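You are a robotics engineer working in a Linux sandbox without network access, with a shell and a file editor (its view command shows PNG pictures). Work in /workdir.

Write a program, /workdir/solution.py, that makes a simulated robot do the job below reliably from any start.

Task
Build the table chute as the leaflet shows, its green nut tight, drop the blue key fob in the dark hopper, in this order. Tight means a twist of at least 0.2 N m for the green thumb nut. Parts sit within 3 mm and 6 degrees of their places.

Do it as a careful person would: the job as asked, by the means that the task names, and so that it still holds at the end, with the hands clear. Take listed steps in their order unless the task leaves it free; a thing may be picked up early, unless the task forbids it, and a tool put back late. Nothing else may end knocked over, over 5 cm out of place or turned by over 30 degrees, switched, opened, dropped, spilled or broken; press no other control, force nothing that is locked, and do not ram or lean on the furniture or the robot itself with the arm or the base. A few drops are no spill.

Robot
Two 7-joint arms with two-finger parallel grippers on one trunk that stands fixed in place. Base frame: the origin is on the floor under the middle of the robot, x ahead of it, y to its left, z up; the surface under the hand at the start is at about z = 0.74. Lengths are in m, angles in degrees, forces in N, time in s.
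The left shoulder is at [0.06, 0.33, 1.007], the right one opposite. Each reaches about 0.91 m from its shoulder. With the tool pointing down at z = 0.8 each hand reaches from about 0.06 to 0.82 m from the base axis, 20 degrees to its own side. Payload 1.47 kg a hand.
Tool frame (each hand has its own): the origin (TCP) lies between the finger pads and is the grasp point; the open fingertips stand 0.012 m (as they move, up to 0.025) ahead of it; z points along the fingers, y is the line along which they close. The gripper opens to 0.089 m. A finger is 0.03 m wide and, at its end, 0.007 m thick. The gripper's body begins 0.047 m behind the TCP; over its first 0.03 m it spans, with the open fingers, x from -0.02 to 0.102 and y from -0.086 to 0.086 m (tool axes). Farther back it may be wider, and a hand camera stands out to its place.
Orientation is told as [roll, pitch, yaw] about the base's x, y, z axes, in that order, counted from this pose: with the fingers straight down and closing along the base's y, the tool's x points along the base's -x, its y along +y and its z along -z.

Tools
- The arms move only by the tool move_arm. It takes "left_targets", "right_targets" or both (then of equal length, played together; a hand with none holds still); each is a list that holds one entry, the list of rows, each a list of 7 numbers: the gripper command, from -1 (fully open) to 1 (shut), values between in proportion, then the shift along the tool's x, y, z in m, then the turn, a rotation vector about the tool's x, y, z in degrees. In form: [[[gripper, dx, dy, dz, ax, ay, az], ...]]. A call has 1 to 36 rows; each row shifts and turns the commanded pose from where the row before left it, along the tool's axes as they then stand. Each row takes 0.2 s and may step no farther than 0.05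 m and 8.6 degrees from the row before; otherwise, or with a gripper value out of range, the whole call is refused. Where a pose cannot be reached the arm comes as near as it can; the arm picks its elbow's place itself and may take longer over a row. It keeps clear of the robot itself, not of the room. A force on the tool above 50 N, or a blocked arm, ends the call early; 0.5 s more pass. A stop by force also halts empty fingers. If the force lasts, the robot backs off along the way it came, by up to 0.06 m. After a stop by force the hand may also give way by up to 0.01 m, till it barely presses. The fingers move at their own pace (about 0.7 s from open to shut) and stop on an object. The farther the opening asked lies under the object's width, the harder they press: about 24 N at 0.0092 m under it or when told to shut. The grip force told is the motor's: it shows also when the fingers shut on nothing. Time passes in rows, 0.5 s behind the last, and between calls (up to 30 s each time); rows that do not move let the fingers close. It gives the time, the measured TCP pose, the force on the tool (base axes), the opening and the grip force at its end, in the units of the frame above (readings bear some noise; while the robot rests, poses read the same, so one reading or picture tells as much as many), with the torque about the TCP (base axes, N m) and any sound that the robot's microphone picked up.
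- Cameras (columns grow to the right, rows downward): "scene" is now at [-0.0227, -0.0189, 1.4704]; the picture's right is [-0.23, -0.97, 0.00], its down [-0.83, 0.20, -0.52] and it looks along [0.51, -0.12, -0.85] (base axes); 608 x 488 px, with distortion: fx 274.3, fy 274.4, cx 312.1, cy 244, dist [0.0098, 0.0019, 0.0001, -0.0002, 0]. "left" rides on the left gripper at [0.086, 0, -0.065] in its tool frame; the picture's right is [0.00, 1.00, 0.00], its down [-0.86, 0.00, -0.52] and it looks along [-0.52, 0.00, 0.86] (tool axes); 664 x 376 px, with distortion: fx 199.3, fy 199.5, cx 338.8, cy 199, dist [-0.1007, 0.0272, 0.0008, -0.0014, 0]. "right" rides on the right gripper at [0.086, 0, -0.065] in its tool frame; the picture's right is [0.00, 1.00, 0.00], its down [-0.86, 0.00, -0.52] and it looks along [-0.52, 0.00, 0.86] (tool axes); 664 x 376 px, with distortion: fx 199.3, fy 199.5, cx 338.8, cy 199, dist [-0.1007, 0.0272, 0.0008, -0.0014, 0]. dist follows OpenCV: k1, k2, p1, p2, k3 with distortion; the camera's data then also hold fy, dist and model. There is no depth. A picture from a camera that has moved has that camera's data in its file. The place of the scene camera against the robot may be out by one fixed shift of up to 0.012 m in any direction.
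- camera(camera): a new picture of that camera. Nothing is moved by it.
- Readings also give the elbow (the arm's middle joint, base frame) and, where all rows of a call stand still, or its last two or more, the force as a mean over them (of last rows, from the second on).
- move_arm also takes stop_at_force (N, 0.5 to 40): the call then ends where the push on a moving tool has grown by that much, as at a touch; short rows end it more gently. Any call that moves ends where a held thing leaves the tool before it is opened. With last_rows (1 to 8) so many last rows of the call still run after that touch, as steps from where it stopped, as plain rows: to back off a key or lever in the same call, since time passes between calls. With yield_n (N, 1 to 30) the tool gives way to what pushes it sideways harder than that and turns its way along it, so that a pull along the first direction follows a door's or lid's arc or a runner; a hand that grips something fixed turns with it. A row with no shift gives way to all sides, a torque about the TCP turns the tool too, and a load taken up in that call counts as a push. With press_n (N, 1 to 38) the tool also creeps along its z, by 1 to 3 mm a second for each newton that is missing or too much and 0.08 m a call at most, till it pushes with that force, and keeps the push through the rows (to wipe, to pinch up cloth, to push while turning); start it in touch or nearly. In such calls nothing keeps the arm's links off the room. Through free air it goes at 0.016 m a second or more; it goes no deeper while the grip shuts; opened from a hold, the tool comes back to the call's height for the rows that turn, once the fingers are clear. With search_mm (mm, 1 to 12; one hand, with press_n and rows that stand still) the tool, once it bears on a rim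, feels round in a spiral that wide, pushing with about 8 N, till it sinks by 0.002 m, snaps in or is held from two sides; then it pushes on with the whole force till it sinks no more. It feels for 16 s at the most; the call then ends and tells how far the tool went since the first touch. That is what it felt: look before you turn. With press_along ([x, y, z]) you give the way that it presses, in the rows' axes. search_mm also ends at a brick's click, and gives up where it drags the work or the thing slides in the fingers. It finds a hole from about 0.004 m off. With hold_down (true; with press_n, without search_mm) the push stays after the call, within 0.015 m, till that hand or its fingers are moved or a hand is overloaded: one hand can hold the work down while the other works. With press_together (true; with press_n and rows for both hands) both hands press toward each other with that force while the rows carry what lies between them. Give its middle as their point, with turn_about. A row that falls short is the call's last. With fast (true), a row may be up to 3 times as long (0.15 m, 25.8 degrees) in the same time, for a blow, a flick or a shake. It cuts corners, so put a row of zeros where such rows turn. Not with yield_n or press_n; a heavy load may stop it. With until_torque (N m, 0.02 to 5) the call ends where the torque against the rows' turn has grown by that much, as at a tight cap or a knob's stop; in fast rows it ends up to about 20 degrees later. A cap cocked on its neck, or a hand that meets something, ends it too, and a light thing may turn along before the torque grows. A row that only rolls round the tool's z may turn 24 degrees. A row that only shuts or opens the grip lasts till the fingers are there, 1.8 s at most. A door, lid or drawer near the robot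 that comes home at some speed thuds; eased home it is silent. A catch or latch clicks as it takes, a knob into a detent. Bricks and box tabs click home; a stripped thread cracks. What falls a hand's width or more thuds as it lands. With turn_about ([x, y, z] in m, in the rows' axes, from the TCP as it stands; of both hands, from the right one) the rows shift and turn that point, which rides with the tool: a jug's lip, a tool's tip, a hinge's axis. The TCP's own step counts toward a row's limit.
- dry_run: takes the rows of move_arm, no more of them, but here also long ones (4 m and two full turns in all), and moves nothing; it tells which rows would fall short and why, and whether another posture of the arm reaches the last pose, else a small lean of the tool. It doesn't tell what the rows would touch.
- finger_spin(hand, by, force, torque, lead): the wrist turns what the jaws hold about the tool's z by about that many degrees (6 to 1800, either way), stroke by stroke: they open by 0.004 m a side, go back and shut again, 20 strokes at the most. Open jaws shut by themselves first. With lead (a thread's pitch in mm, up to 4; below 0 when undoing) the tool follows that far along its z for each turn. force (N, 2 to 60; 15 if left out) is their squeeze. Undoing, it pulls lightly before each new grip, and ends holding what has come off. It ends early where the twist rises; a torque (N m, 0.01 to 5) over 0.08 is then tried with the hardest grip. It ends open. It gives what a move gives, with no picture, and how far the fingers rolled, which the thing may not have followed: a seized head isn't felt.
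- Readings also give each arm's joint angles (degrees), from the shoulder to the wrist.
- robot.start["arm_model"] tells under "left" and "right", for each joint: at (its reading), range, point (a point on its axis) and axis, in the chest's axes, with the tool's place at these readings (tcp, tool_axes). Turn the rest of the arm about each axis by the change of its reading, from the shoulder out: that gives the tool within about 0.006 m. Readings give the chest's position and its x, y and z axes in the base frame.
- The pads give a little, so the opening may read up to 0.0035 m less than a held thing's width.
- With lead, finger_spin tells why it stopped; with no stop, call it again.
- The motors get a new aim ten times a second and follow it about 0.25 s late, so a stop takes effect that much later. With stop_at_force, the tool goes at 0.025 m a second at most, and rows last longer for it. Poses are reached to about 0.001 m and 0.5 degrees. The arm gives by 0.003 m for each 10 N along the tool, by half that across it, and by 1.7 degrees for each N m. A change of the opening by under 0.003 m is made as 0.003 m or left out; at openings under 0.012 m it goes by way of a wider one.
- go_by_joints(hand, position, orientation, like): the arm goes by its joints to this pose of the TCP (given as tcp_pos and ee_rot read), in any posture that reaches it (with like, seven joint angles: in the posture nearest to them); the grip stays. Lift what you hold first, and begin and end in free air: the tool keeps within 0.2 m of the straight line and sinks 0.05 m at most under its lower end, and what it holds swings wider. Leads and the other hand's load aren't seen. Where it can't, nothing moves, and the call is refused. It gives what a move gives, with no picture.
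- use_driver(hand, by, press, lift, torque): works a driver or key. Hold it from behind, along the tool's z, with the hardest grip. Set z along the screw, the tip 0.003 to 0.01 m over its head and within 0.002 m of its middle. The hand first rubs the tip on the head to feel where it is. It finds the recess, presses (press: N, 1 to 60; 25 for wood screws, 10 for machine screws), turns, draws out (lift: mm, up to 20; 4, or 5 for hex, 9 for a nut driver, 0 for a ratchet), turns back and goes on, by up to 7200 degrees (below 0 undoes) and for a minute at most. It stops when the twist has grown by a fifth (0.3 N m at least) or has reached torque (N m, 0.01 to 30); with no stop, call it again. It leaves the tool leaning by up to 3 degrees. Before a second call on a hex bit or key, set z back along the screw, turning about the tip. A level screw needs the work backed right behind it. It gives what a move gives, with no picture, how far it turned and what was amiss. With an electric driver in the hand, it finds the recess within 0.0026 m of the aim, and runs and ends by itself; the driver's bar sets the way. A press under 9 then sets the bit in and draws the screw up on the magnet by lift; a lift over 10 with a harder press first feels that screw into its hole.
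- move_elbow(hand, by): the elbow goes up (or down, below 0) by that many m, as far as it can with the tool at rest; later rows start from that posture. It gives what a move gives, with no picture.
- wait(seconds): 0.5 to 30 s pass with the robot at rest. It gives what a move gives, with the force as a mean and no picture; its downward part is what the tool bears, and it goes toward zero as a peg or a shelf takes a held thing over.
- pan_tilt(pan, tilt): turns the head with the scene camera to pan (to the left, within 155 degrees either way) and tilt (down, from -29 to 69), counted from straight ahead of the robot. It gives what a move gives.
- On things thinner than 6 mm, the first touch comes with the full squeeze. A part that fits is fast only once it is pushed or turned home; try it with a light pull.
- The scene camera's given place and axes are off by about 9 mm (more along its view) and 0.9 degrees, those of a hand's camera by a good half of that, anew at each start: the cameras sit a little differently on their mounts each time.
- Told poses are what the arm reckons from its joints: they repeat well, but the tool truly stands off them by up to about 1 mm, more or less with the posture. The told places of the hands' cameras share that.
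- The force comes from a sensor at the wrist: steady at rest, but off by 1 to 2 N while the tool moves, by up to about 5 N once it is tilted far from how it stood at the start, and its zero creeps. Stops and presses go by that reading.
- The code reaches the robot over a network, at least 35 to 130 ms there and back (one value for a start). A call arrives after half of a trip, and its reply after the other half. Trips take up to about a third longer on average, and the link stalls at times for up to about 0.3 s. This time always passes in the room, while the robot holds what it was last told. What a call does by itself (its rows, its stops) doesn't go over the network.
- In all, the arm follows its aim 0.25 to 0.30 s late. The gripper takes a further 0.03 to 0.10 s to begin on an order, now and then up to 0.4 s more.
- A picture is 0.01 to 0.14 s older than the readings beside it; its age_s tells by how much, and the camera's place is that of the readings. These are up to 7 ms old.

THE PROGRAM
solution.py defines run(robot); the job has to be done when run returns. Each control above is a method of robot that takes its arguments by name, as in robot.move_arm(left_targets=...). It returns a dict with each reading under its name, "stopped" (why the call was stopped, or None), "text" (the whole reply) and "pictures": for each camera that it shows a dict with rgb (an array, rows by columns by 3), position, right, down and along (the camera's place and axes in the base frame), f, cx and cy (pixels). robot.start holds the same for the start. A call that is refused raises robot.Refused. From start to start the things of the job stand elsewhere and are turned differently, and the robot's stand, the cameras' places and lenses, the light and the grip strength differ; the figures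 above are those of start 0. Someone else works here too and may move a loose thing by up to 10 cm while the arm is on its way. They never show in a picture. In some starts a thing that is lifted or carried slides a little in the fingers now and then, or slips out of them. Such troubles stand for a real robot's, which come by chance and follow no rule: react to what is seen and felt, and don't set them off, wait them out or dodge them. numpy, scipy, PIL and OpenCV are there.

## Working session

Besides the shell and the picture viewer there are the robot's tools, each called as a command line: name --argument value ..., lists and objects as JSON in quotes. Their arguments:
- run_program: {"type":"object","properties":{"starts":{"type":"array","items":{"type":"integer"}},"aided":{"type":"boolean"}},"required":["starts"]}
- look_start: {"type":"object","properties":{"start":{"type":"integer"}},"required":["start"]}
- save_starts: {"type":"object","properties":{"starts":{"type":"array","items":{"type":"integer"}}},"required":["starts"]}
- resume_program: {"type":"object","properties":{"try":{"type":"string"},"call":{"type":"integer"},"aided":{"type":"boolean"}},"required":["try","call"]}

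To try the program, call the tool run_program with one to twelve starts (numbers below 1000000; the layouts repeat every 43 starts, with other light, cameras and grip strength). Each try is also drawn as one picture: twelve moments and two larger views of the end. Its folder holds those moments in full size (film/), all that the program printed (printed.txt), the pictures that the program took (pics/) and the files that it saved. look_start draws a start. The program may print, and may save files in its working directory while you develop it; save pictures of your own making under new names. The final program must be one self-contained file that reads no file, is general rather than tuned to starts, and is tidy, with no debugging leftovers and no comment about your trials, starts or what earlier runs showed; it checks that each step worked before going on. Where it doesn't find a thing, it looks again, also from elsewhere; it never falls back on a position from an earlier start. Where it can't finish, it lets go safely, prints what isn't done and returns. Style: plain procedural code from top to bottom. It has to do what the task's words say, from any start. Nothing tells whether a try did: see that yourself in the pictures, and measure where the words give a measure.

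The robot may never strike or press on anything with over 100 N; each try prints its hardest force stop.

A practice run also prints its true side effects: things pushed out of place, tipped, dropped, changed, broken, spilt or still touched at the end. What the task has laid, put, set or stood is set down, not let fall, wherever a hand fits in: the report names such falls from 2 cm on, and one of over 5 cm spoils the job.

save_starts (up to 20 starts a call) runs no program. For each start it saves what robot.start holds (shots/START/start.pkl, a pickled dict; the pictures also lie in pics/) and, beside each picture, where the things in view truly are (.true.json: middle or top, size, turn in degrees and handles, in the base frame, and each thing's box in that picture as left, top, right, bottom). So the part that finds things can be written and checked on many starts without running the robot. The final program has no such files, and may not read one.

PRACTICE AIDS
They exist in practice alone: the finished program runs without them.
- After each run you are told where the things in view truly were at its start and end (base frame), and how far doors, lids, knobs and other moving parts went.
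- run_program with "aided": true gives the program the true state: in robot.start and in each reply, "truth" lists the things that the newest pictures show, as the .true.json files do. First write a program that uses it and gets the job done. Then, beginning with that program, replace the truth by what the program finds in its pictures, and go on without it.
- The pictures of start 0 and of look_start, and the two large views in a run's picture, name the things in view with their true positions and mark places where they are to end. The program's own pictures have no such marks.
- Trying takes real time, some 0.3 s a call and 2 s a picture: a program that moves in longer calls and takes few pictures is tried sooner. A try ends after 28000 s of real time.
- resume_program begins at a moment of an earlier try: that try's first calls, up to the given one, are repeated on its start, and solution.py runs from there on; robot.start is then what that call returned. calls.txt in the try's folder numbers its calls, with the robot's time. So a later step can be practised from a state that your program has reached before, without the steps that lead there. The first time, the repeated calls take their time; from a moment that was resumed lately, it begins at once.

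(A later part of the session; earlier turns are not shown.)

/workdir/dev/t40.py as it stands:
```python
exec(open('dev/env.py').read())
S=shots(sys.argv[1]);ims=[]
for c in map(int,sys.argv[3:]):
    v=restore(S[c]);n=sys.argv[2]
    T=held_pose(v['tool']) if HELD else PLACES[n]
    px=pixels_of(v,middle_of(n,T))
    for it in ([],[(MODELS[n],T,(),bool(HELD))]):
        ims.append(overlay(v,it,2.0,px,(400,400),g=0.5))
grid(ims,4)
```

run_program --starts '[1010,1011,1012,1013,1014,1015,1016,1017,1018,1019]'

```text
start 1010: the program ran to its end; ended at 1010 s after 639 calls; force stops 0; side effects: none; picture: runs/032_start1010/film.png
truly, at the start (base frame, m): short pillar middle [0.675, 0.265, 0.773], turned 166.0 degrees; low slide section middle [0.518, 0.174, 0.774], turned -99.0 degrees; medium pillar middle [0.731, 0.395, 0.797], turned -74.0 degrees; medium slide section middle [0.608, 0.342, 0.777], turned -71.0 degrees; tall pillar middle [0.714, 0.453, 0.818], turned -74.0 degrees; high-walled slide section middle [0.506, 0.316, 0.781], turned 134.0 degrees; dark hopper middle [0.75, -0.262, 0.762], turned -81.0 degrees; green sign middle [0.509, -0.392, 0.763], turned -91.0 degrees; orange dish guard middle [0.656, -0.446, 0.745], turned 3.0 degrees; green thumb nut middle [0.751, -0.118, 0.747], turned 38.0 degrees; blue key fob middle [0.511, -0.249, 0.755], turned -91.0 degrees; dark hopper top [0.722, -0.266, 0.754], turned -81.0 degrees; print board middle [0.51, -0.324, 0.751], turned -91.0 degrees; clear dish middle [0.64, -0.116, 0.772], turned -90.0 degrees
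truly, at the end (base frame, m): low slide section middle [0.64, -0.028, 0.834], turned -90.0 degrees; medium pillar middle [0.64, 0.046, 0.799], turned -90.0 degrees; medium slide section middle [0.64, 0.039, 0.873], turned -90.0 degrees; tall pillar middle [0.64, 0.113, 0.82], turned 90.0 degrees; high-walled slide section middle [0.64, 0.108, 0.92], turned -90.0 degrees; dark hopper middle [0.668, 0.112, 0.984], turned -91.0 degrees; green sign middle [0.592, 0.046, 0.765], turned 90.0 degrees; orange dish guard middle [0.64, -0.194, 0.793], turned -180.0 degrees; green thumb nut middle [0.722, 0.112, 0.983], turned 71.0 degrees; blue key fob middle [0.649, -0.162, 0.756], turned 179.0 degrees; dark hopper top [0.64, 0.113, 0.976], turned -91.0 degrees

start 1011: the program ran to its end; ended at 926 s after 453 calls; force stops 0; side effects: none; picture: runs/032_start1011/film.png
truly, at the start (base frame, m): short pillar middle [0.502, 0.217, 0.773], turned -127.0 degrees; low slide section middle [0.526, 0.128, 0.774], turned -92.0 degrees; medium pillar middle [0.656, 0.192, 0.797], turned -67.0 degrees; medium slide section middle [0.412, 0.126, 0.777], turned -85.0 degrees; tall pillar middle [0.633, 0.248, 0.818], turned -67.0 degrees; high-walled slide section middle [0.423, 0.242, 0.781], turned -178.0 degrees; dark hopper middle [0.584, -0.409, 0.762], turned 90.0 degrees; green sign middle [0.372, -0.416, 0.763], turned -104.0 degrees; orange dish guard middle [0.313, -0.106, 0.737], turned -92.0 degrees; green thumb nut middle [0.523, -0.582, 0.747], turned 100.0 degrees; blue key fob middle [0.406, -0.277, 0.755], turned -104.0 degrees; dark hopper top [0.613, -0.409, 0.754], turned 90.0 degrees
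truly, at the end (base frame, m): low slide section middle [0.541, -0.128, 0.834], turned -90.0 degrees; medium pillar middle [0.54, -0.054, 0.799], turned -90.0 degrees; medium slide section middle [0.54, -0.061, 0.873], turned -90.0 degrees; tall pillar middle [0.54, 0.013, 0.82], turned 90.0 degrees; high-walled slide section middle [0.54, 0.008, 0.92], turned -90.0 degrees; dark hopper middle [0.569, 0.013, 0.984], turned -90.0 degrees; green sign middle [0.492, -0.054, 0.765], turned 90.0 degrees; orange dish guard middle [0.54, -0.296, 0.793], turned -180.0 degrees; green thumb nut middle [0.622, 0.012, 0.983], turned -17.0 degrees; blue key fob middle [0.558, -0.25, 0.762], turned 83.0 degrees; dark hopper top [0.54, 0.013, 0.976], turned -90.0 degrees

start 1012: the program ran to its end; ended at 970 s after 487 calls; force stops 0; side effects: none; picture: runs/032_start1012/film.png
truly, at the start (base frame, m): short pillar middle [0.721, -0.03, 0.773], turned 48.0 degrees; low slide section middle [0.384, 0.177, 0.774], turned -61.0 degrees; medium pillar middle [0.734, 0.313, 0.797], turned -98.0 degrees; medium slide section middle [0.575, 0.287, 0.777], turned -94.0 degrees; tall pillar middle [0.742, 0.372, 0.818], turned -98.0 degrees; high-walled slide section middle [0.396, -0.079, 0.781], turned 70.0 degrees; dark hopper middle [0.627, -0.358, 0.762], turned -97.0 degrees; green sign middle [0.435, -0.447, 0.763], turned -75.0 degrees; orange dish guard middle [0.592, -0.006, 0.753], turned 4.0 degrees; green thumb nut middle [0.613, -0.448, 0.747], turned -143.0 degrees; blue key fob middle [0.398, -0.309, 0.755], turned -75.0 degrees; dark hopper top [0.599, -0.355, 0.754], turned -97.0 degrees
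truly, at the end (base frame, m): low slide section middle [0.54, -0.077, 0.834], turned -90.0 degrees; medium pillar middle [0.54, -0.004, 0.799], turned -90.0 degrees; medium slide section middle [0.54, -0.011, 0.873], turned -90.0 degrees; tall pillar middle [0.54, 0.063, 0.82], turned 0.0 degrees; high-walled slide section middle [0.54, 0.058, 0.92], turned -90.0 degrees; dark hopper middle [0.569, 0.063, 0.984], turned -90.0 degrees; green sign middle [0.492, -0.004, 0.765], turned 91.0 degrees; orange dish guard middle [0.54, -0.246, 0.793], turned 180.0 degrees; green thumb nut middle [0.622, 0.062, 0.983], turned -71.0 degrees; blue key fob middle [0.534, -0.183, 0.756], turned -86.0 degrees; dark hopper top [0.54, 0.063, 0.976], turned -90.0 degrees; print board middle [0.417, -0.381, 0.751], turned -75.0 degrees

start 1013: the program ran to its end; ended at 1794 s after 818 calls; force stops 0; side effects: none; picture: runs/032_start1013/film.png
truly, at the start (base frame, m): short pillar middle [0.722, 0.359, 0.773], turned 139.0 degrees; low slide section middle [0.284, 0.2, 0.774], turned -113.0 degrees; medium pillar middle [0.491, 0.379, 0.797], turned -96.0 degrees; medium slide section middle [0.321, 0.319, 0.777], turned -120.0 degrees; tall pillar middle [0.497, 0.439, 0.818], turned -96.0 degrees; high-walled slide section middle [0.588, 0.239, 0.781], turned 109.0 degrees; dark hopper middle [0.419, -0.259, 0.762], turned -3.0 degrees; green sign middle [0.297, -0.352, 0.763], turned -91.0 degrees; orange dish guard middle [0.475, -0.401, 0.752], turned 107.0 degrees; blue key fob middle [0.3, -0.209, 0.755], turned -91.0 degrees; dark hopper top [0.418, -0.287, 0.754], turned -3.0 degrees; clear dish middle [0.44, -0.066, 0.772], turned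 -90.0 degrees
truly, at the end (base frame, m): short pillar middle [0.44, 0.029, 0.781], turned 0.0 degrees; low slide section middle [0.44, 0.023, 0.834], turned -90.0 degrees; medium pillar middle [0.44, 0.096, 0.799], turned -90.0 degrees; medium slide section middle [0.44, 0.09, 0.873], turned -90.0 degrees; tall pillar middle [0.44, 0.163, 0.82], turned 90.0 degrees; high-walled slide section middle [0.44, 0.158, 0.92], turned -89.0 degrees; dark hopper middle [0.468, 0.157, 0.984], turned -85.0 degrees; green sign middle [0.4, 0.153, 0.756], turned -58.0 degrees; orange dish guard middle [0.44, -0.146, 0.793], turned -180.0 degrees; green thumb nut middle [0.522, 0.162, 0.983], turned -68.0 degrees; blue key fob middle [0.3, -0.209, 0.755], turned -91.0 degrees; dark hopper top [0.44, 0.155, 0.976], turned -85.0 degrees; pillar board middle [0.491, 0.379, 0.751], turned -96.0 degrees; clear dish middle [0.44, -0.066, 0.772], turned -90.0 degrees
Not done: sign, fob

start 1014: the program ran to its end; ended at 1058 s after 535 calls; force stops 0; side effects: none; picture: runs/032_start1014/film.png
truly, at the start (base frame, m): short pillar middle [0.612, 0.184, 0.773], turned -142.0 degrees; low slide section middle [0.477, 0.244, 0.774], turned -63.0 degrees; medium pillar middle [0.769, 0.357, 0.797], turned -64.0 degrees; medium slide section middle [0.487, 0.386, 0.777], turned -66.0 degrees; tall pillar middle [0.742, 0.411, 0.818], turned -64.0 degrees; high-walled slide section middle [0.625, 0.523, 0.781], turned 0.0 degrees; dark hopper middle [0.653, -0.268, 0.762], turned -110.0 degrees; green sign middle [0.439, -0.28, 0.763], turned -100.0 degrees; orange dish guard middle [0.49, -0.288, 0.748], turned -172.0 degrees; green thumb nut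 middle [0.625, -0.425, 0.747], turned -31.0 degrees; blue key fob middle [0.464, -0.139, 0.755], turned -100.0 degrees; dark hopper top [0.627, -0.258, 0.754], turned -110.0 degrees; clear dish middle [0.461, 0.02, 0.769], turned 173.0 degrees
truly, at the end (base frame, m): short pillar middle [0.59, -0.021, 0.781], turned 90.0 degrees; low slide section middle [0.59, -0.028, 0.834], turned -91.0 degrees; medium pillar middle [0.59, 0.046, 0.799], turned 0.0 degrees; medium slide section middle [0.59, 0.039, 0.873], turned -90.0 degrees; tall pillar middle [0.59, 0.113, 0.82], turned 180.0 degrees; high-walled slide section middle [0.59, 0.108, 0.92], turned -90.0 degrees; dark hopper middle [0.619, 0.112, 0.984], turned -90.0 degrees; green sign middle [0.542, 0.046, 0.765], turned 90.0 degrees; orange dish guard middle [0.59, -0.194, 0.793], turned -180.0 degrees; green thumb nut middle [0.672, 0.112, 0.983], turned 143.0 degrees; blue key fob middle [0.589, -0.131, 0.751], turned -94.0 degrees; dark hopper top [0.59, 0.113, 0.976], turned -90.0 degrees

start 1015: the program ran to its end; ended at 984 s after 548 calls; force stops 0; side effects: none; picture: runs/032_start1015/film.png
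truly, at the start (base frame, m): short pillar middle [0.666, 0.176, 0.773], turned -145.0 degrees; low slide section middle [0.413, 0.301, 0.774], turned -71.0 degrees; medium pillar middle [0.557, 0.346, 0.797], turned -87.0 degrees; medium slide section middle [0.47, 0.427, 0.777], turned -97.0 degrees; tall pillar middle [0.554, 0.406, 0.818], turned -87.0 degrees; high-walled slide section middle [0.348, 0.416, 0.781], turned -60.0 degrees; dark hopper middle [0.511, -0.23, 0.762], turned 55.0 degrees; green sign middle [0.321, -0.188, 0.763], turned -94.0 degrees; orange dish guard middle [0.343, 0.168, 0.745], turned -161.0 degrees; green thumb nut middle [0.583, -0.381, 0.747], turned -127.0 degrees; blue key fob middle [0.331, -0.045, 0.755], turned -94.0 degrees; dark hopper top [0.534, -0.246, 0.754], turned 55.0 degrees; print board middle [0.326, -0.12, 0.751], turned -94.0 degrees
truly, at the end (base frame, m): low slide section middle [0.491, 0.072, 0.834], turned -90.0 degrees; medium pillar middle [0.49, 0.146, 0.799], turned 90.0 degrees; medium slide section middle [0.49, 0.139, 0.873], turned -90.0 degrees; tall pillar middle [0.49, 0.213, 0.82], turned 90.0 degrees; high-walled slide section middle [0.49, 0.208, 0.92], turned -90.0 degrees; dark hopper middle [0.519, 0.212, 0.984], turned -91.0 degrees; green sign middle [0.442, 0.146, 0.765], turned 90.0 degrees; orange dish guard middle [0.49, -0.096, 0.793], turned 179.0 degrees; green thumb nut middle [0.572, 0.212, 0.983], turned 42.0 degrees; blue key fob middle [0.504, 0.011, 0.756], turned 66.0 degrees; dark hopper top [0.49, 0.212, 0.976], turned -91.0 degrees

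start 1016: the program ran to its end; ended at 952 s after 449 calls; force stops 0; side effects: none; picture: runs/032_start1016/film.png
truly, at the start (base frame, m): short pillar middle [0.372, 0.295, 0.773], turned -16.0 degrees; low slide section middle [0.495, 0.14, 0.774], turned -66.0 degrees; medium pillar middle [0.643, 0.272, 0.797], turned -53.0 degrees; medium slide section middle [0.493, 0.333, 0.777], turned -91.0 degrees; tall pillar middle [0.607, 0.32, 0.818], turned -53.0 degrees; high-walled slide section middle [0.395, 0.146, 0.781], turned -2.0 degrees; dark hopper middle [0.551, -0.305, 0.762], turned 93.0 degrees; green sign middle [0.374, -0.328, 0.763], turned -91.0 degrees; orange dish guard middle [0.419, -0.174, 0.748], turned -3.0 degrees; green thumb nut middle [0.517, -0.444, 0.747], turned 3.0 degrees; blue key fob middle [0.375, -0.185, 0.755], turned -91.0 degrees; dark hopper top [0.579, -0.303, 0.754], turned 93.0 degrees; print board middle [0.374, -0.26, 0.751], turned -91.0 degrees
truly, at the end (base frame, m): low slide section middle [0.541, -0.078, 0.834], turned -90.0 degrees; medium pillar middle [0.54, -0.004, 0.799], turned -90.0 degrees; medium slide section middle [0.54, -0.01, 0.873], turned -90.0 degrees; tall pillar middle [0.54, 0.063, 0.82], turned -180.0 degrees; high-walled slide section middle [0.54, 0.058, 0.92], turned -90.0 degrees; dark hopper middle [0.568, 0.063, 0.984], turned -90.0 degrees; green sign middle [0.492, -0.004, 0.765], turned 89.0 degrees; orange dish guard middle [0.54, -0.244, 0.793], turned -180.0 degrees; green thumb nut middle [0.622, 0.062, 0.983], turned 80.0 degrees; blue key fob middle [0.558, -0.144, 0.756], turned -76.0 degrees; dark hopper top [0.54, 0.063, 0.976],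 turned -90.0 degrees

start 1017: the program ran to its end; ended at 940 s after 445 calls; force stops 0; side effects: none; picture: runs/032_start1017/film.png
truly, at the start (base frame, m): short pillar middle [0.691, 0.476, 0.773], turned -138.0 degrees; low slide section middle [0.384, 0.324, 0.774], turned -98.0 degrees; medium pillar middle [0.616, 0.332, 0.797], turned -60.0 degrees; medium slide section middle [0.305, 0.425, 0.777], turned -80.0 degrees; tall pillar middle [0.586, 0.385, 0.818], turned -60.0 degrees; high-walled slide section middle [0.279, 0.324, 0.781], turned 57.0 degrees; dark hopper middle [0.527, -0.249, 0.762], turned -81.0 degrees; green sign middle [0.305, -0.332, 0.763], turned -124.0 degrees; orange dish guard middle [0.304, -0.094, 0.745], turned 157.0 degrees; green thumb nut middle [0.636, -0.311, 0.747], turned -9.0 degrees; blue key fob middle [0.385, -0.213, 0.755], turned -124.0 degrees; dark hopper top [0.499, -0.254, 0.754], turned -81.0 degrees; clear dish middle [0.313, 0.15, 0.769], turned 98.0 degrees; print board middle [0.343, -0.275, 0.751], turned -124.0 degrees
truly, at the end (base frame, m): low slide section middle [0.44, 0.022, 0.834], turned -90.0 degrees; medium pillar middle [0.44, 0.096, 0.799], turned 90.0 degrees; medium slide section middle [0.44, 0.09, 0.873], turned -90.0 degrees; tall pillar middle [0.44, 0.163, 0.82], turned 90.0 degrees; high-walled slide section middle [0.44, 0.158, 0.92], turned -90.0 degrees; dark hopper middle [0.469, 0.162, 0.984], turned -90.0 degrees; green sign middle [0.392, 0.096, 0.765], turned 90.0 degrees; orange dish guard middle [0.44, -0.144, 0.793], turned -180.0 degrees; green thumb nut middle [0.522, 0.162, 0.983], turned 65.0 degrees; blue key fob middle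 [0.437, -0.018, 0.751], turned 109.0 degrees; dark hopper top [0.44, 0.162, 0.976], turned -90.0 degrees

start 1018: the program ran to its end; ended at 886 s after 491 calls; force stops 0; side effects: none; picture: runs/032_start1018/film.png
truly, at the start (base frame, m): short pillar middle [0.448, 0.268, 0.773], turned -27.0 degrees; low slide section middle [0.511, 0.169, 0.774], turned -93.0 degrees; medium pillar middle [0.771, 0.171, 0.797], turned -64.0 degrees; medium slide section middle [0.623, 0.304, 0.777], turned -91.0 degrees; tall pillar middle [0.744, 0.224, 0.818], turned -64.0 degrees; high-walled slide section middle [0.476, 0.041, 0.781], turned 14.0 degrees; dark hopper middle [0.73, -0.402, 0.762], turned -74.0 degrees; green sign middle [0.485, -0.365, 0.763], turned -93.0 degrees; orange dish guard middle [0.541, -0.522, 0.745], turned 148.0 degrees; green thumb nut middle [0.767, -0.296, 0.747], turned 151.0 degrees; blue key fob middle [0.492, -0.223, 0.755], turned -93.0 degrees; dark hopper top [0.703, -0.409, 0.754], turned -74.0 degrees; print board middle [0.488, -0.297, 0.751], turned -93.0 degrees; clear dish middle [0.64, -0.216, 0.772], turned -90.0 degrees
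truly, at the end (base frame, m): low slide section middle [0.641, -0.127, 0.834], turned -90.0 degrees; medium pillar middle [0.64, -0.054, 0.799], turned 0.0 degrees; medium slide section middle [0.64, -0.06, 0.873], turned -90.0 degrees; tall pillar middle [0.64, 0.013, 0.82], turned -90.0 degrees; high-walled slide section middle [0.64, 0.008, 0.92], turned -90.0 degrees; dark hopper middle [0.669, 0.012, 0.984], turned -90.0 degrees; green sign middle [0.601, -0.051, 0.765], turned 90.0 degrees; orange dish guard middle [0.64, -0.296, 0.793], turned 180.0 degrees; green thumb nut middle [0.722, 0.012, 0.983], turned 175.0 degrees; blue key fob middle [0.617, -0.248, 0.756], turned -25.0 degrees; dark hopper top [0.64, 0.012, 0.976], turned -90.0 degrees

start 1019: the program ran to its end; ended at 906 s after 478 calls; force stops 0; side effects: none; picture: runs/032_start1019/film.png
truly, at the start (base frame, m): short pillar middle [0.408, 0.282, 0.773], turned 123.0 degrees; low slide section middle [0.508, 0.241, 0.774], turned -80.0 degrees; medium pillar middle [0.735, 0.375, 0.797], turned -78.0 degrees; medium slide section middle [0.487, 0.386, 0.777], turned -105.0 degrees; tall pillar middle [0.722, 0.434, 0.818], turned -78.0 degrees; high-walled slide section middle [0.748, 0.207, 0.781], turned -144.0 degrees; dark hopper middle [0.579, -0.429, 0.762], turned -175.0 degrees; green sign middle [0.445, -0.332, 0.763], turned -87.0 degrees; orange dish guard middle [0.452, -0.423, 0.745], turned 13.0 degrees; green thumb nut middle [0.684, -0.393, 0.747], turned -94.0 degrees; blue key fob middle [0.437, -0.189, 0.755], turned -87.0 degrees; dark hopper top [0.577, -0.401, 0.754], turned -175.0 degrees
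truly, at the end (base frame, m): low slide section middle [0.59, -0.028, 0.834], turned -89.0 degrees; medium pillar middle [0.59, 0.046, 0.799], turned 90.0 degrees; medium slide section middle [0.59, 0.04, 0.873], turned -90.0 degrees; tall pillar middle [0.59, 0.113, 0.82], turned 90.0 degrees; high-walled slide section middle [0.59, 0.108, 0.92], turned -90.0 degrees; dark hopper middle [0.619, 0.113, 0.984], turned -90.0 degrees; green sign middle [0.542, 0.047, 0.765], turned 90.0 degrees; orange dish guard middle [0.59, -0.196, 0.793], turned -180.0 degrees; green thumb nut middle [0.672, 0.112, 0.983], turned 46.0 degrees; blue key fob middle [0.469, -0.157, 0.749], turned -2.0 degrees; dark hopper top [0.59, 0.113, 0.976], turned -90.0 degrees
```

```bash
cd /workdir; N=16 python3 dev/sum.py 032 120
```

```text
032_start1010 calls 639 t 1010.1 aim 0.9 1.0 1.9 1.7 2.3 2.5 0.5 1.1 1.1 nut True M?
  575 = sits_home False sup 0.55
032_start1011 calls 453 t 926.2 aim 0.5 0.5 1.6 1.5 2.4 1.8 2.0 4.5! 2.0 2.2 nut True M?
  73 = take again
  188 .move_arm l 9 {stop_at_force: 5} [539.8 6.5 955.2] F [-0.1 -0.1 0.5] w55.9 row 9: touch
  197 = follow False sup 0.35
  197 = take lost
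  206 = search_near True true [0 0 0] tilt None err [ 585.1 -409.1 762. ] tilt 0 cpu28
  327 = next_move <guard right c11.8 w40 tilt 7/10 cam 180/90 open 60/60> TABLE [349.8 -62.8 742.8] cpu34
  348 = put again
  364 = has_slid True
  366 = has_slid True held[-1.2 0.5 5.5 -0. 6. 0. ]
  366 = goal_for_held <guard right c1.2 w58 tilt 34/34 cam 90/90 open 78/78>
  376 = feel_home False seated-aim [ 0.4 -4.5 -9.1] seated-global [-1.5 -4.3 -9.1]
  377 = goal_for_held <guard right c4.2 w58 tilt 34/34 cam 90/90 open 78/78>
  380 = has_slid True
  382 = has_slid True held[ -5.4 0.1 -2.5 -0. -11.5 0. ]
  382 = goal_for_held <guard right c5.1 w58 tilt 46/46 cam 90/90 open 78/78>
032_start1012 calls 487 t 970.1 aim 0.6 0.4 2.3 2.9 1.8 2.6 0.6 0.4 0.6 nut True M?
  65 = next_move <guard right c9.1 w58 tilt 3/0 cam -86/-90 open 70/78> TABLE [395.6 80.2 742.8] cpu19
  85 = put again
  181 .move_arm l 9 {stop_at_force: 5} [540.1 -11.3 892.8] F [-0.1 -0.1 0.2] w55.9 row 9: touch
  201 = has_slid True cpu1
  203 = has_slid True held[ 0.8 -0.5 8.8 0. 5. -0. ] cpu2
  203 = goal_for_held <high section left c0.1 w56 tilt 5/5 cam -0/-90 open 76/76>
032_start1013 calls 818 t 1793.9 aim 2.5 2.7 2.6 2.0 1.8 2.1 1.9 3.5 1.2 nut True M?
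  20 = find_the_rest None [nut] cpu52
  41 = find_the_rest None [nut] cpu6
  78 = find_the_rest None [nut] cpu7
  141 = find_the_rest None [nut] cpu13
  179 .go_by_joints l dt5.5 dq235 off8 [ 440.9 96.7 1028.2] F [0.2 0.1 0.4] w0.0 stopped: the held thing left the tool {he
  191 = search_near True true [0 0 0] tilt None err [373.1 31.7 757.9] tilt 90 cpu28
  337 = next_move <guard right c2.9 w58 tilt 12/0 cam 17/-90 open 78/78> TABLE [ 564.4 -219.3 742.8] cpu8
  356 = put again
  359 = follow False sup 0.35
  359 = take lost
  368 = search_near True true [0 0 0] tilt None err [ 465.6 -400.7 746.6] tilt 2
  373 = follow False sup 0.18
  373 = take lost
  382 = search_near True true [0 0 0] tilt None err [ 523.5 -385.8 746.5] tilt 0 cpu1
  504 !REFUSED go_by_joints it found no way there; nothing moved
  518 = sits_home False sup 0.59
  ...
  813 shove <SHOVE sign right c2.9 tilt 45 by [-10. -17.3 0. ]>
  815 !REFUSED go_by_joints it found no way there; nothing moved 816 817 818
  818 = next_move None cpu13
  818 = park False cpu1
032_start1014 calls 535 t 1057.8 aim 0.3 1.1 1.5 1.1 1.5 2.0 0.2 0.9 0.9 nut True M?
  81 .go_by_joints l dt2.1 dq100 off45 [ 661.3 163.3 1085.8] F [-1.8 -6.6 1.9] w0.0 stopped: the held thing left the tool 
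  91 = search_near True true [0 0 0] tilt None err [702.3 230.3 749.9] tilt 90 cpu13
  91 = next_move <medium pillar left c9.1 w20 tilt 20/70 cam -121/-0 open 40/40> TABLE [400.7 184.5 740. ] cpu10
  111 = put again
  224 = has_slid True cpu1
  226 = has_slid True held[ 0.5 0.6 2. -0. 1.7 0. ] cpu2
  226 = goal_for_held <high section left c0.1 w56 tilt 2/2 cam 0/-90 open 76/76>
  471 = next_move <SHOVE dish right c0.1 tilt 0 by [-26.7 -8.3 0. ]> cpu80
  471 shove <SHOVE dish right c0.1 tilt 0 by [-26.7 -8.3 0. ]>
  480 = follow False sup 0.39
032_start1015 calls 548 t 984.1 aim 0.6 1.1 2.1 2.0 2.8 1.9 0.1 1.2 1.7 nut True M?
  220 = has_slid True
  222 = goal_for_held <nut right c5.4 w27 tilt 30/30 cam -135/45 open 47/47>
032_start1016 calls 449 t 951.7 aim 0.4 0.9 2.1 1.2 2.0 2.3 0.6 2.2 2.8 nut True M?
  339 = next_move <fob left c12.6 w6 tilt 20/20 cam 91/-45 open 13/26> TABLE [365.2 134.2 740. ] cpu51
  364 = put again
  381 = has_slid True
  383 = goal_for_held <guard right c1.7 w58 tilt 40/40 cam -90/-90 open 70/78>
  388 = has_slid True
032_start1017 calls 445 t 940.1 aim 1.1 0.8 1.9 1.8 2.2 0.9 0.5 0.3 1.2 nut True M?
  169 = follow False sup 0.38
  169 = take lost
  183 = search_near True true [0 0 0] tilt None err [277.9 323.1 781.4] tilt 0 cpu18
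  202 .move_arm l 9 {stop_at_force: 5} [439.5 155.3 954.6] F [0. 0.6 0.5] w55.9 row 9: touch
  370 = sits_home False sup 0.55
  379 = next_move <SHOVE dish right c0.6 tilt 0 by [-23.3 15.5 0. ]> cpu69
  379 shove <SHOVE dish right c0.6 tilt 0 by [-23.3 15.5 0. ]>
032_start1018 calls 491 t 885.9 aim 0.7 0.9 2.2 0.7 2.3 2.0 0.4 0.9 6.2 nut True M?
  158 .move_arm l 2 {stop_at_force: 6} [641.2 -55.3 924.8] F [0. 0. 0.6] w56.1 row 2: touch
  161 = goal_for_held <medium section left c3.2 w56 tilt 10/10 cam -180/90 open 76/76>
  164 .move_arm l 2 {stop_at_force: 6} [640.6 -54.7 924.7] F [-0.2 0. 0.3] w56.1 row 2: touch
  167 = has_slid True
  169 = has_slid True held[ 3.4 0.2 18. 0. 0.5 0. ] cpu2
  169 = goal_for_held <medium section left c0.1 w56 tilt 10/10 cam -180/90 open 76/76>
  196 = has_slid True
  198 = has_slid True held[0.7 0. 5.3 0. 3.4 0. ] cpu2
  198 = goal_for_held <high section left c0.1 w56 tilt 7/7 cam 0/-90 open 76/76>
  415 = has_slid True
  417 = has_slid True held[-2.1 -0.4 2.2 0. -4.5 0. ] cpu1
  417 = goal_for_held <guard right c1.3 w58 tilt 36/36 cam -90/-90 open 78/78>
  444 = has_slid True
  446 = goal_for_held <sign right c0.6 w60 tilt 20/20 cam 90/-180 open 80/80>
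  452 = has_slid True
032_start1019 calls 478 t 905.6 aim 1.0 1.3 1.4 1.6 2.1 2.7 1.0 1.5 0.1 nut True M?
  410 = next_move <SHOVE dish left c0.1 tilt 0 by [-24.2 -14.1 0. ]> cpu75
  410 shove <SHOVE dish left c0.1 tilt 0 by [-24.2 -14.1 0. ]>
  419 = follow False sup 0.35
```

```bash
cd /workdir; awk '$1>=428 && $1<=470' runs/032_start1018/dev.txt | cut -c1-170; python3 dev/t40.py 032_start1018 sign $(awk '$1>=432 && $1<=468 && $3==".look"{print $1}' runs/032_start1018/dev.txt | head -8)
```

```text
 428  776.3    .move_arm r 3 {'stop_at_force': 8}  [ 640.4 -365.4  886.6] F [-1.  -0.5 -0.7]  w78.1   
 429  780.3    .look right 
 429  780.3    = sits_home True  sup 0.89 
 429  780.3  = put home  cpu3
 429  780.3  = next_move <sign right c4.0 w60 tilt 20/20 cam -3/-180 open 80/80>  cpu5
 429  780.3  take  <sign right c4.0 w60 tilt 20/20 cam -3/-180 open 80/80>
 430  780.3    .move_arm r 1   [ 640.4 -365.2  886.5] F [-0.9 -0.5 -0.7]  w81.2   
 431  786.0    .go_by_joints r   dt2.3 dq66 off0 [ 527.3 -368.5  898. ] F [-0.9 -0.2 -0.3]  w81.2   
 432  788.3    .move_arm r 2 {'stop_at_force': 6}  [ 527.4 -368.3  857.9] F [-0.9 -0.1 -0.2]  w81.2   
 433  790.7    .look right 
 433  790.7    = follow True  sign[-0.   0.5 -0.   0.  -0.   0.5] sup 0.64 
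 434  790.7    .move_arm r 3 {'stop_at_force': 5}  [ 513.5 -366.4  820.2] F [-0.5 -0.2  0.1]  w81.2   
 435  793.2    .look right 
 435  793.2    = follow True  sign[ 1.4 -0.8 -0.   0.  -0.   2.3] sup 0.54 
 436  793.2    .move_arm r 3 {'stop_at_force': 5}  [ 501.7 -366.7  783.3] F [-0.6 -0.2  0. ]  w81.2   
 437  795.7    .move_arm r 1   [ 501.9 -366.7  783.3] F [-1.1  0.1  2.7]  w60.1   
 438  797.4    .move_arm r 2 {'stop_at_force': 15}  [ 500.9 -366.8  822.5] F [-0.9 -0.1  0. ]  w60.1   
 439  799.8    .move_arm r 1   [ 500.8 -366.8  822.3] F [-0.8 -0.1 -0.1]  w60.1   
 439  800.6  = take held  
 439  800.6  put  <sign right c4.0 w60 tilt 20/20 cam 90/-180 open 80/80>
 440  800.6    .go_by_joints r   dt4.1 dq138 off4 [ 551.9  -53.7 1083. ] F [-0.2  0.   0.4]  w60.1   
 441  804.7    .move_arm r 7   [565.4 -53.9 846.5] F [-0.4 -0.3  0.1]  w60.1   
 442  807.5    .move_arm r 2 {'stop_at_force': 6}  [578.4 -53.7 808.2] F [-0.5  0.1 -0.2]  w60.1   
 443  809.9    .move_arm r 1   [578.4 -53.8 808.3] F [-0.4  0.2 -0.1]  w60.1   
 444  810.7    .look right 
 444  810.7    = has_slid True  
 445  810.7    .move_arm r 2   [553.5 -67.1 836.8] F [-0.4 -0.3 -0.1]  w60.1   
 446  812.4    .look right 
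 446  812.4    = has_slid False  held[ 0.4 -0.3  0.   0.  -0.  -0. ] 
 446  812.4    = goal_for_held <sign right c0.6 w60 tilt 20/20 cam 90/-180 open 80/80>  
 447  812.4    .move_arm r 2   [553.5 -66.7 877.3] F [-0.5 -0.2  0.2]  w60.1   
 448  814.4    .go_by_joints r   dt1.2 dq20 off1 [552.3 -53.5 884.1] F [-0.5 -0.2  0.1]  w60.1   
 449  815.6    .move_arm r 2   [566.1 -54.  845.8] F [ 0.  -0.1  0.3]  w60.1   
 450  816.6    .move_arm r 2 {'stop_at_force': 6}  [579.6 -53.8 808.9] F [-0.5 -0.1  0.5]  w60.1   
 451  819.0    .move_arm r 1   [579.6 -53.7 809. ] F [-0.6 -0.1  0.5]  w60.1   
 452  819.8    .look right 
 452  819.8    = has_slid True  
 452  819.8    = plate_offset [ 0.9  1.2 -0. ] y0  
 453  819.8      .move_arm r 2 {'stop_at_force': 4}  [580.5 -52.8 802.6] F [-0.3 -0.3  0.6]  w60.1   
 454  821.4      .move_arm r 9 {'stop_at_force': 4}  [581.1 -52.5 801.3] F [-0.2 -0.2  0.4]  w60.1 row 3: touch  
 455  822.7      .move_arm r 5 {'press_n': 7}  [580.9 -51.4 800.9] F [-1.4 -1.2  7. ]  w60.1   
 456  824.3      .move_arm r 5 {'press_n': 12, 'search_mm': 4}  [582.4 -50.9 790. ] F [-0.7 -0.2  1.6]  w60.1 row 5: it sank and bears again, or is held from two sides  {
 457  827.4      .move_arm r 5 {'press_n': 14}  [585.1 -49.6 789.5] F [-3.1 -2.1 12.6]  w60.1   
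 457  829.0    = feel_home True seated-aim [5.5 2.9 4.5] seated-global [6.4 4.2 4.5] 
 458  829.0    .move_arm r 2   [583.8 -51.3 789.8] F [ 0.2 -0.2  3.2]  w60.1   
 459  830.0    .move_arm r 1   [582.7 -51.1 787.9] F [-0.7 -0.6  0.3]  w80.0   
 460  831.3    .move_arm r 3 {'stop_at_force': 8}  [556.5 -51.7 863.6] F [-0.1  0.   0.1]  w80.0   
 461  835.3    .look right 
 461  835.3    = sits_home True  sup 0.31 
 461  835.3  = put home  cpu3
 461  835.3  = next_move <fob right c2.0 w6 tilt 10/10 cam 88/0 open 26/26>  cpu2
 461  835.3  take  <fob right c2.0 w6 tilt 10/10 cam 88/0 open 26/26>
 462  835.3    .move_arm r 1   [556.7 -51.8 863.7] F [-0.1  0.   0.3]  w26.0   
 463  838.4    .move_arm r 3   [542.8 -54.2 940.6] F [-0.6 -0.4  0. ]  w26.0   
 464  839.7    .go_by_joints r   dt1.7 dq46 off2 [ 492.2 -240.2  860. ] F [-0.6 -0.2 -0.1]  w26.0   
 465  841.4    .look right 
 465  841.4    = follow True  fob[-0.2  1.9  0.  -0.   0.  -0.1] sup 0.75 
 466  841.4    .move_arm r 3 {'stop_at_force': 5}  [ 492.3 -230.8  820.4] F [-1.  -0.4  0. ]  w26.0   
 467  844.0    .look right 
 467  844.0    = follow True  fob[ 1.   1.7  0.  -0.   0.  -0.9] sup 0.66 
 468  844.0    .move_arm r 3 {'stop_at_force': 5}  [ 493.5 -222.3  781.4] F [-0.8 -0.5  0. ]  w26.0   
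 469  846.5    .move_arm r 1   [ 493.7 -222.4  781.7] F [-0.5 -0.5  1.9]  w5.6   
 470  847.7    .move_arm r 2 {'stop_at_force': 15}  [ 493.9 -222.7  821.1] F [-0.4  0.1 -0.3]  w5.6   
```

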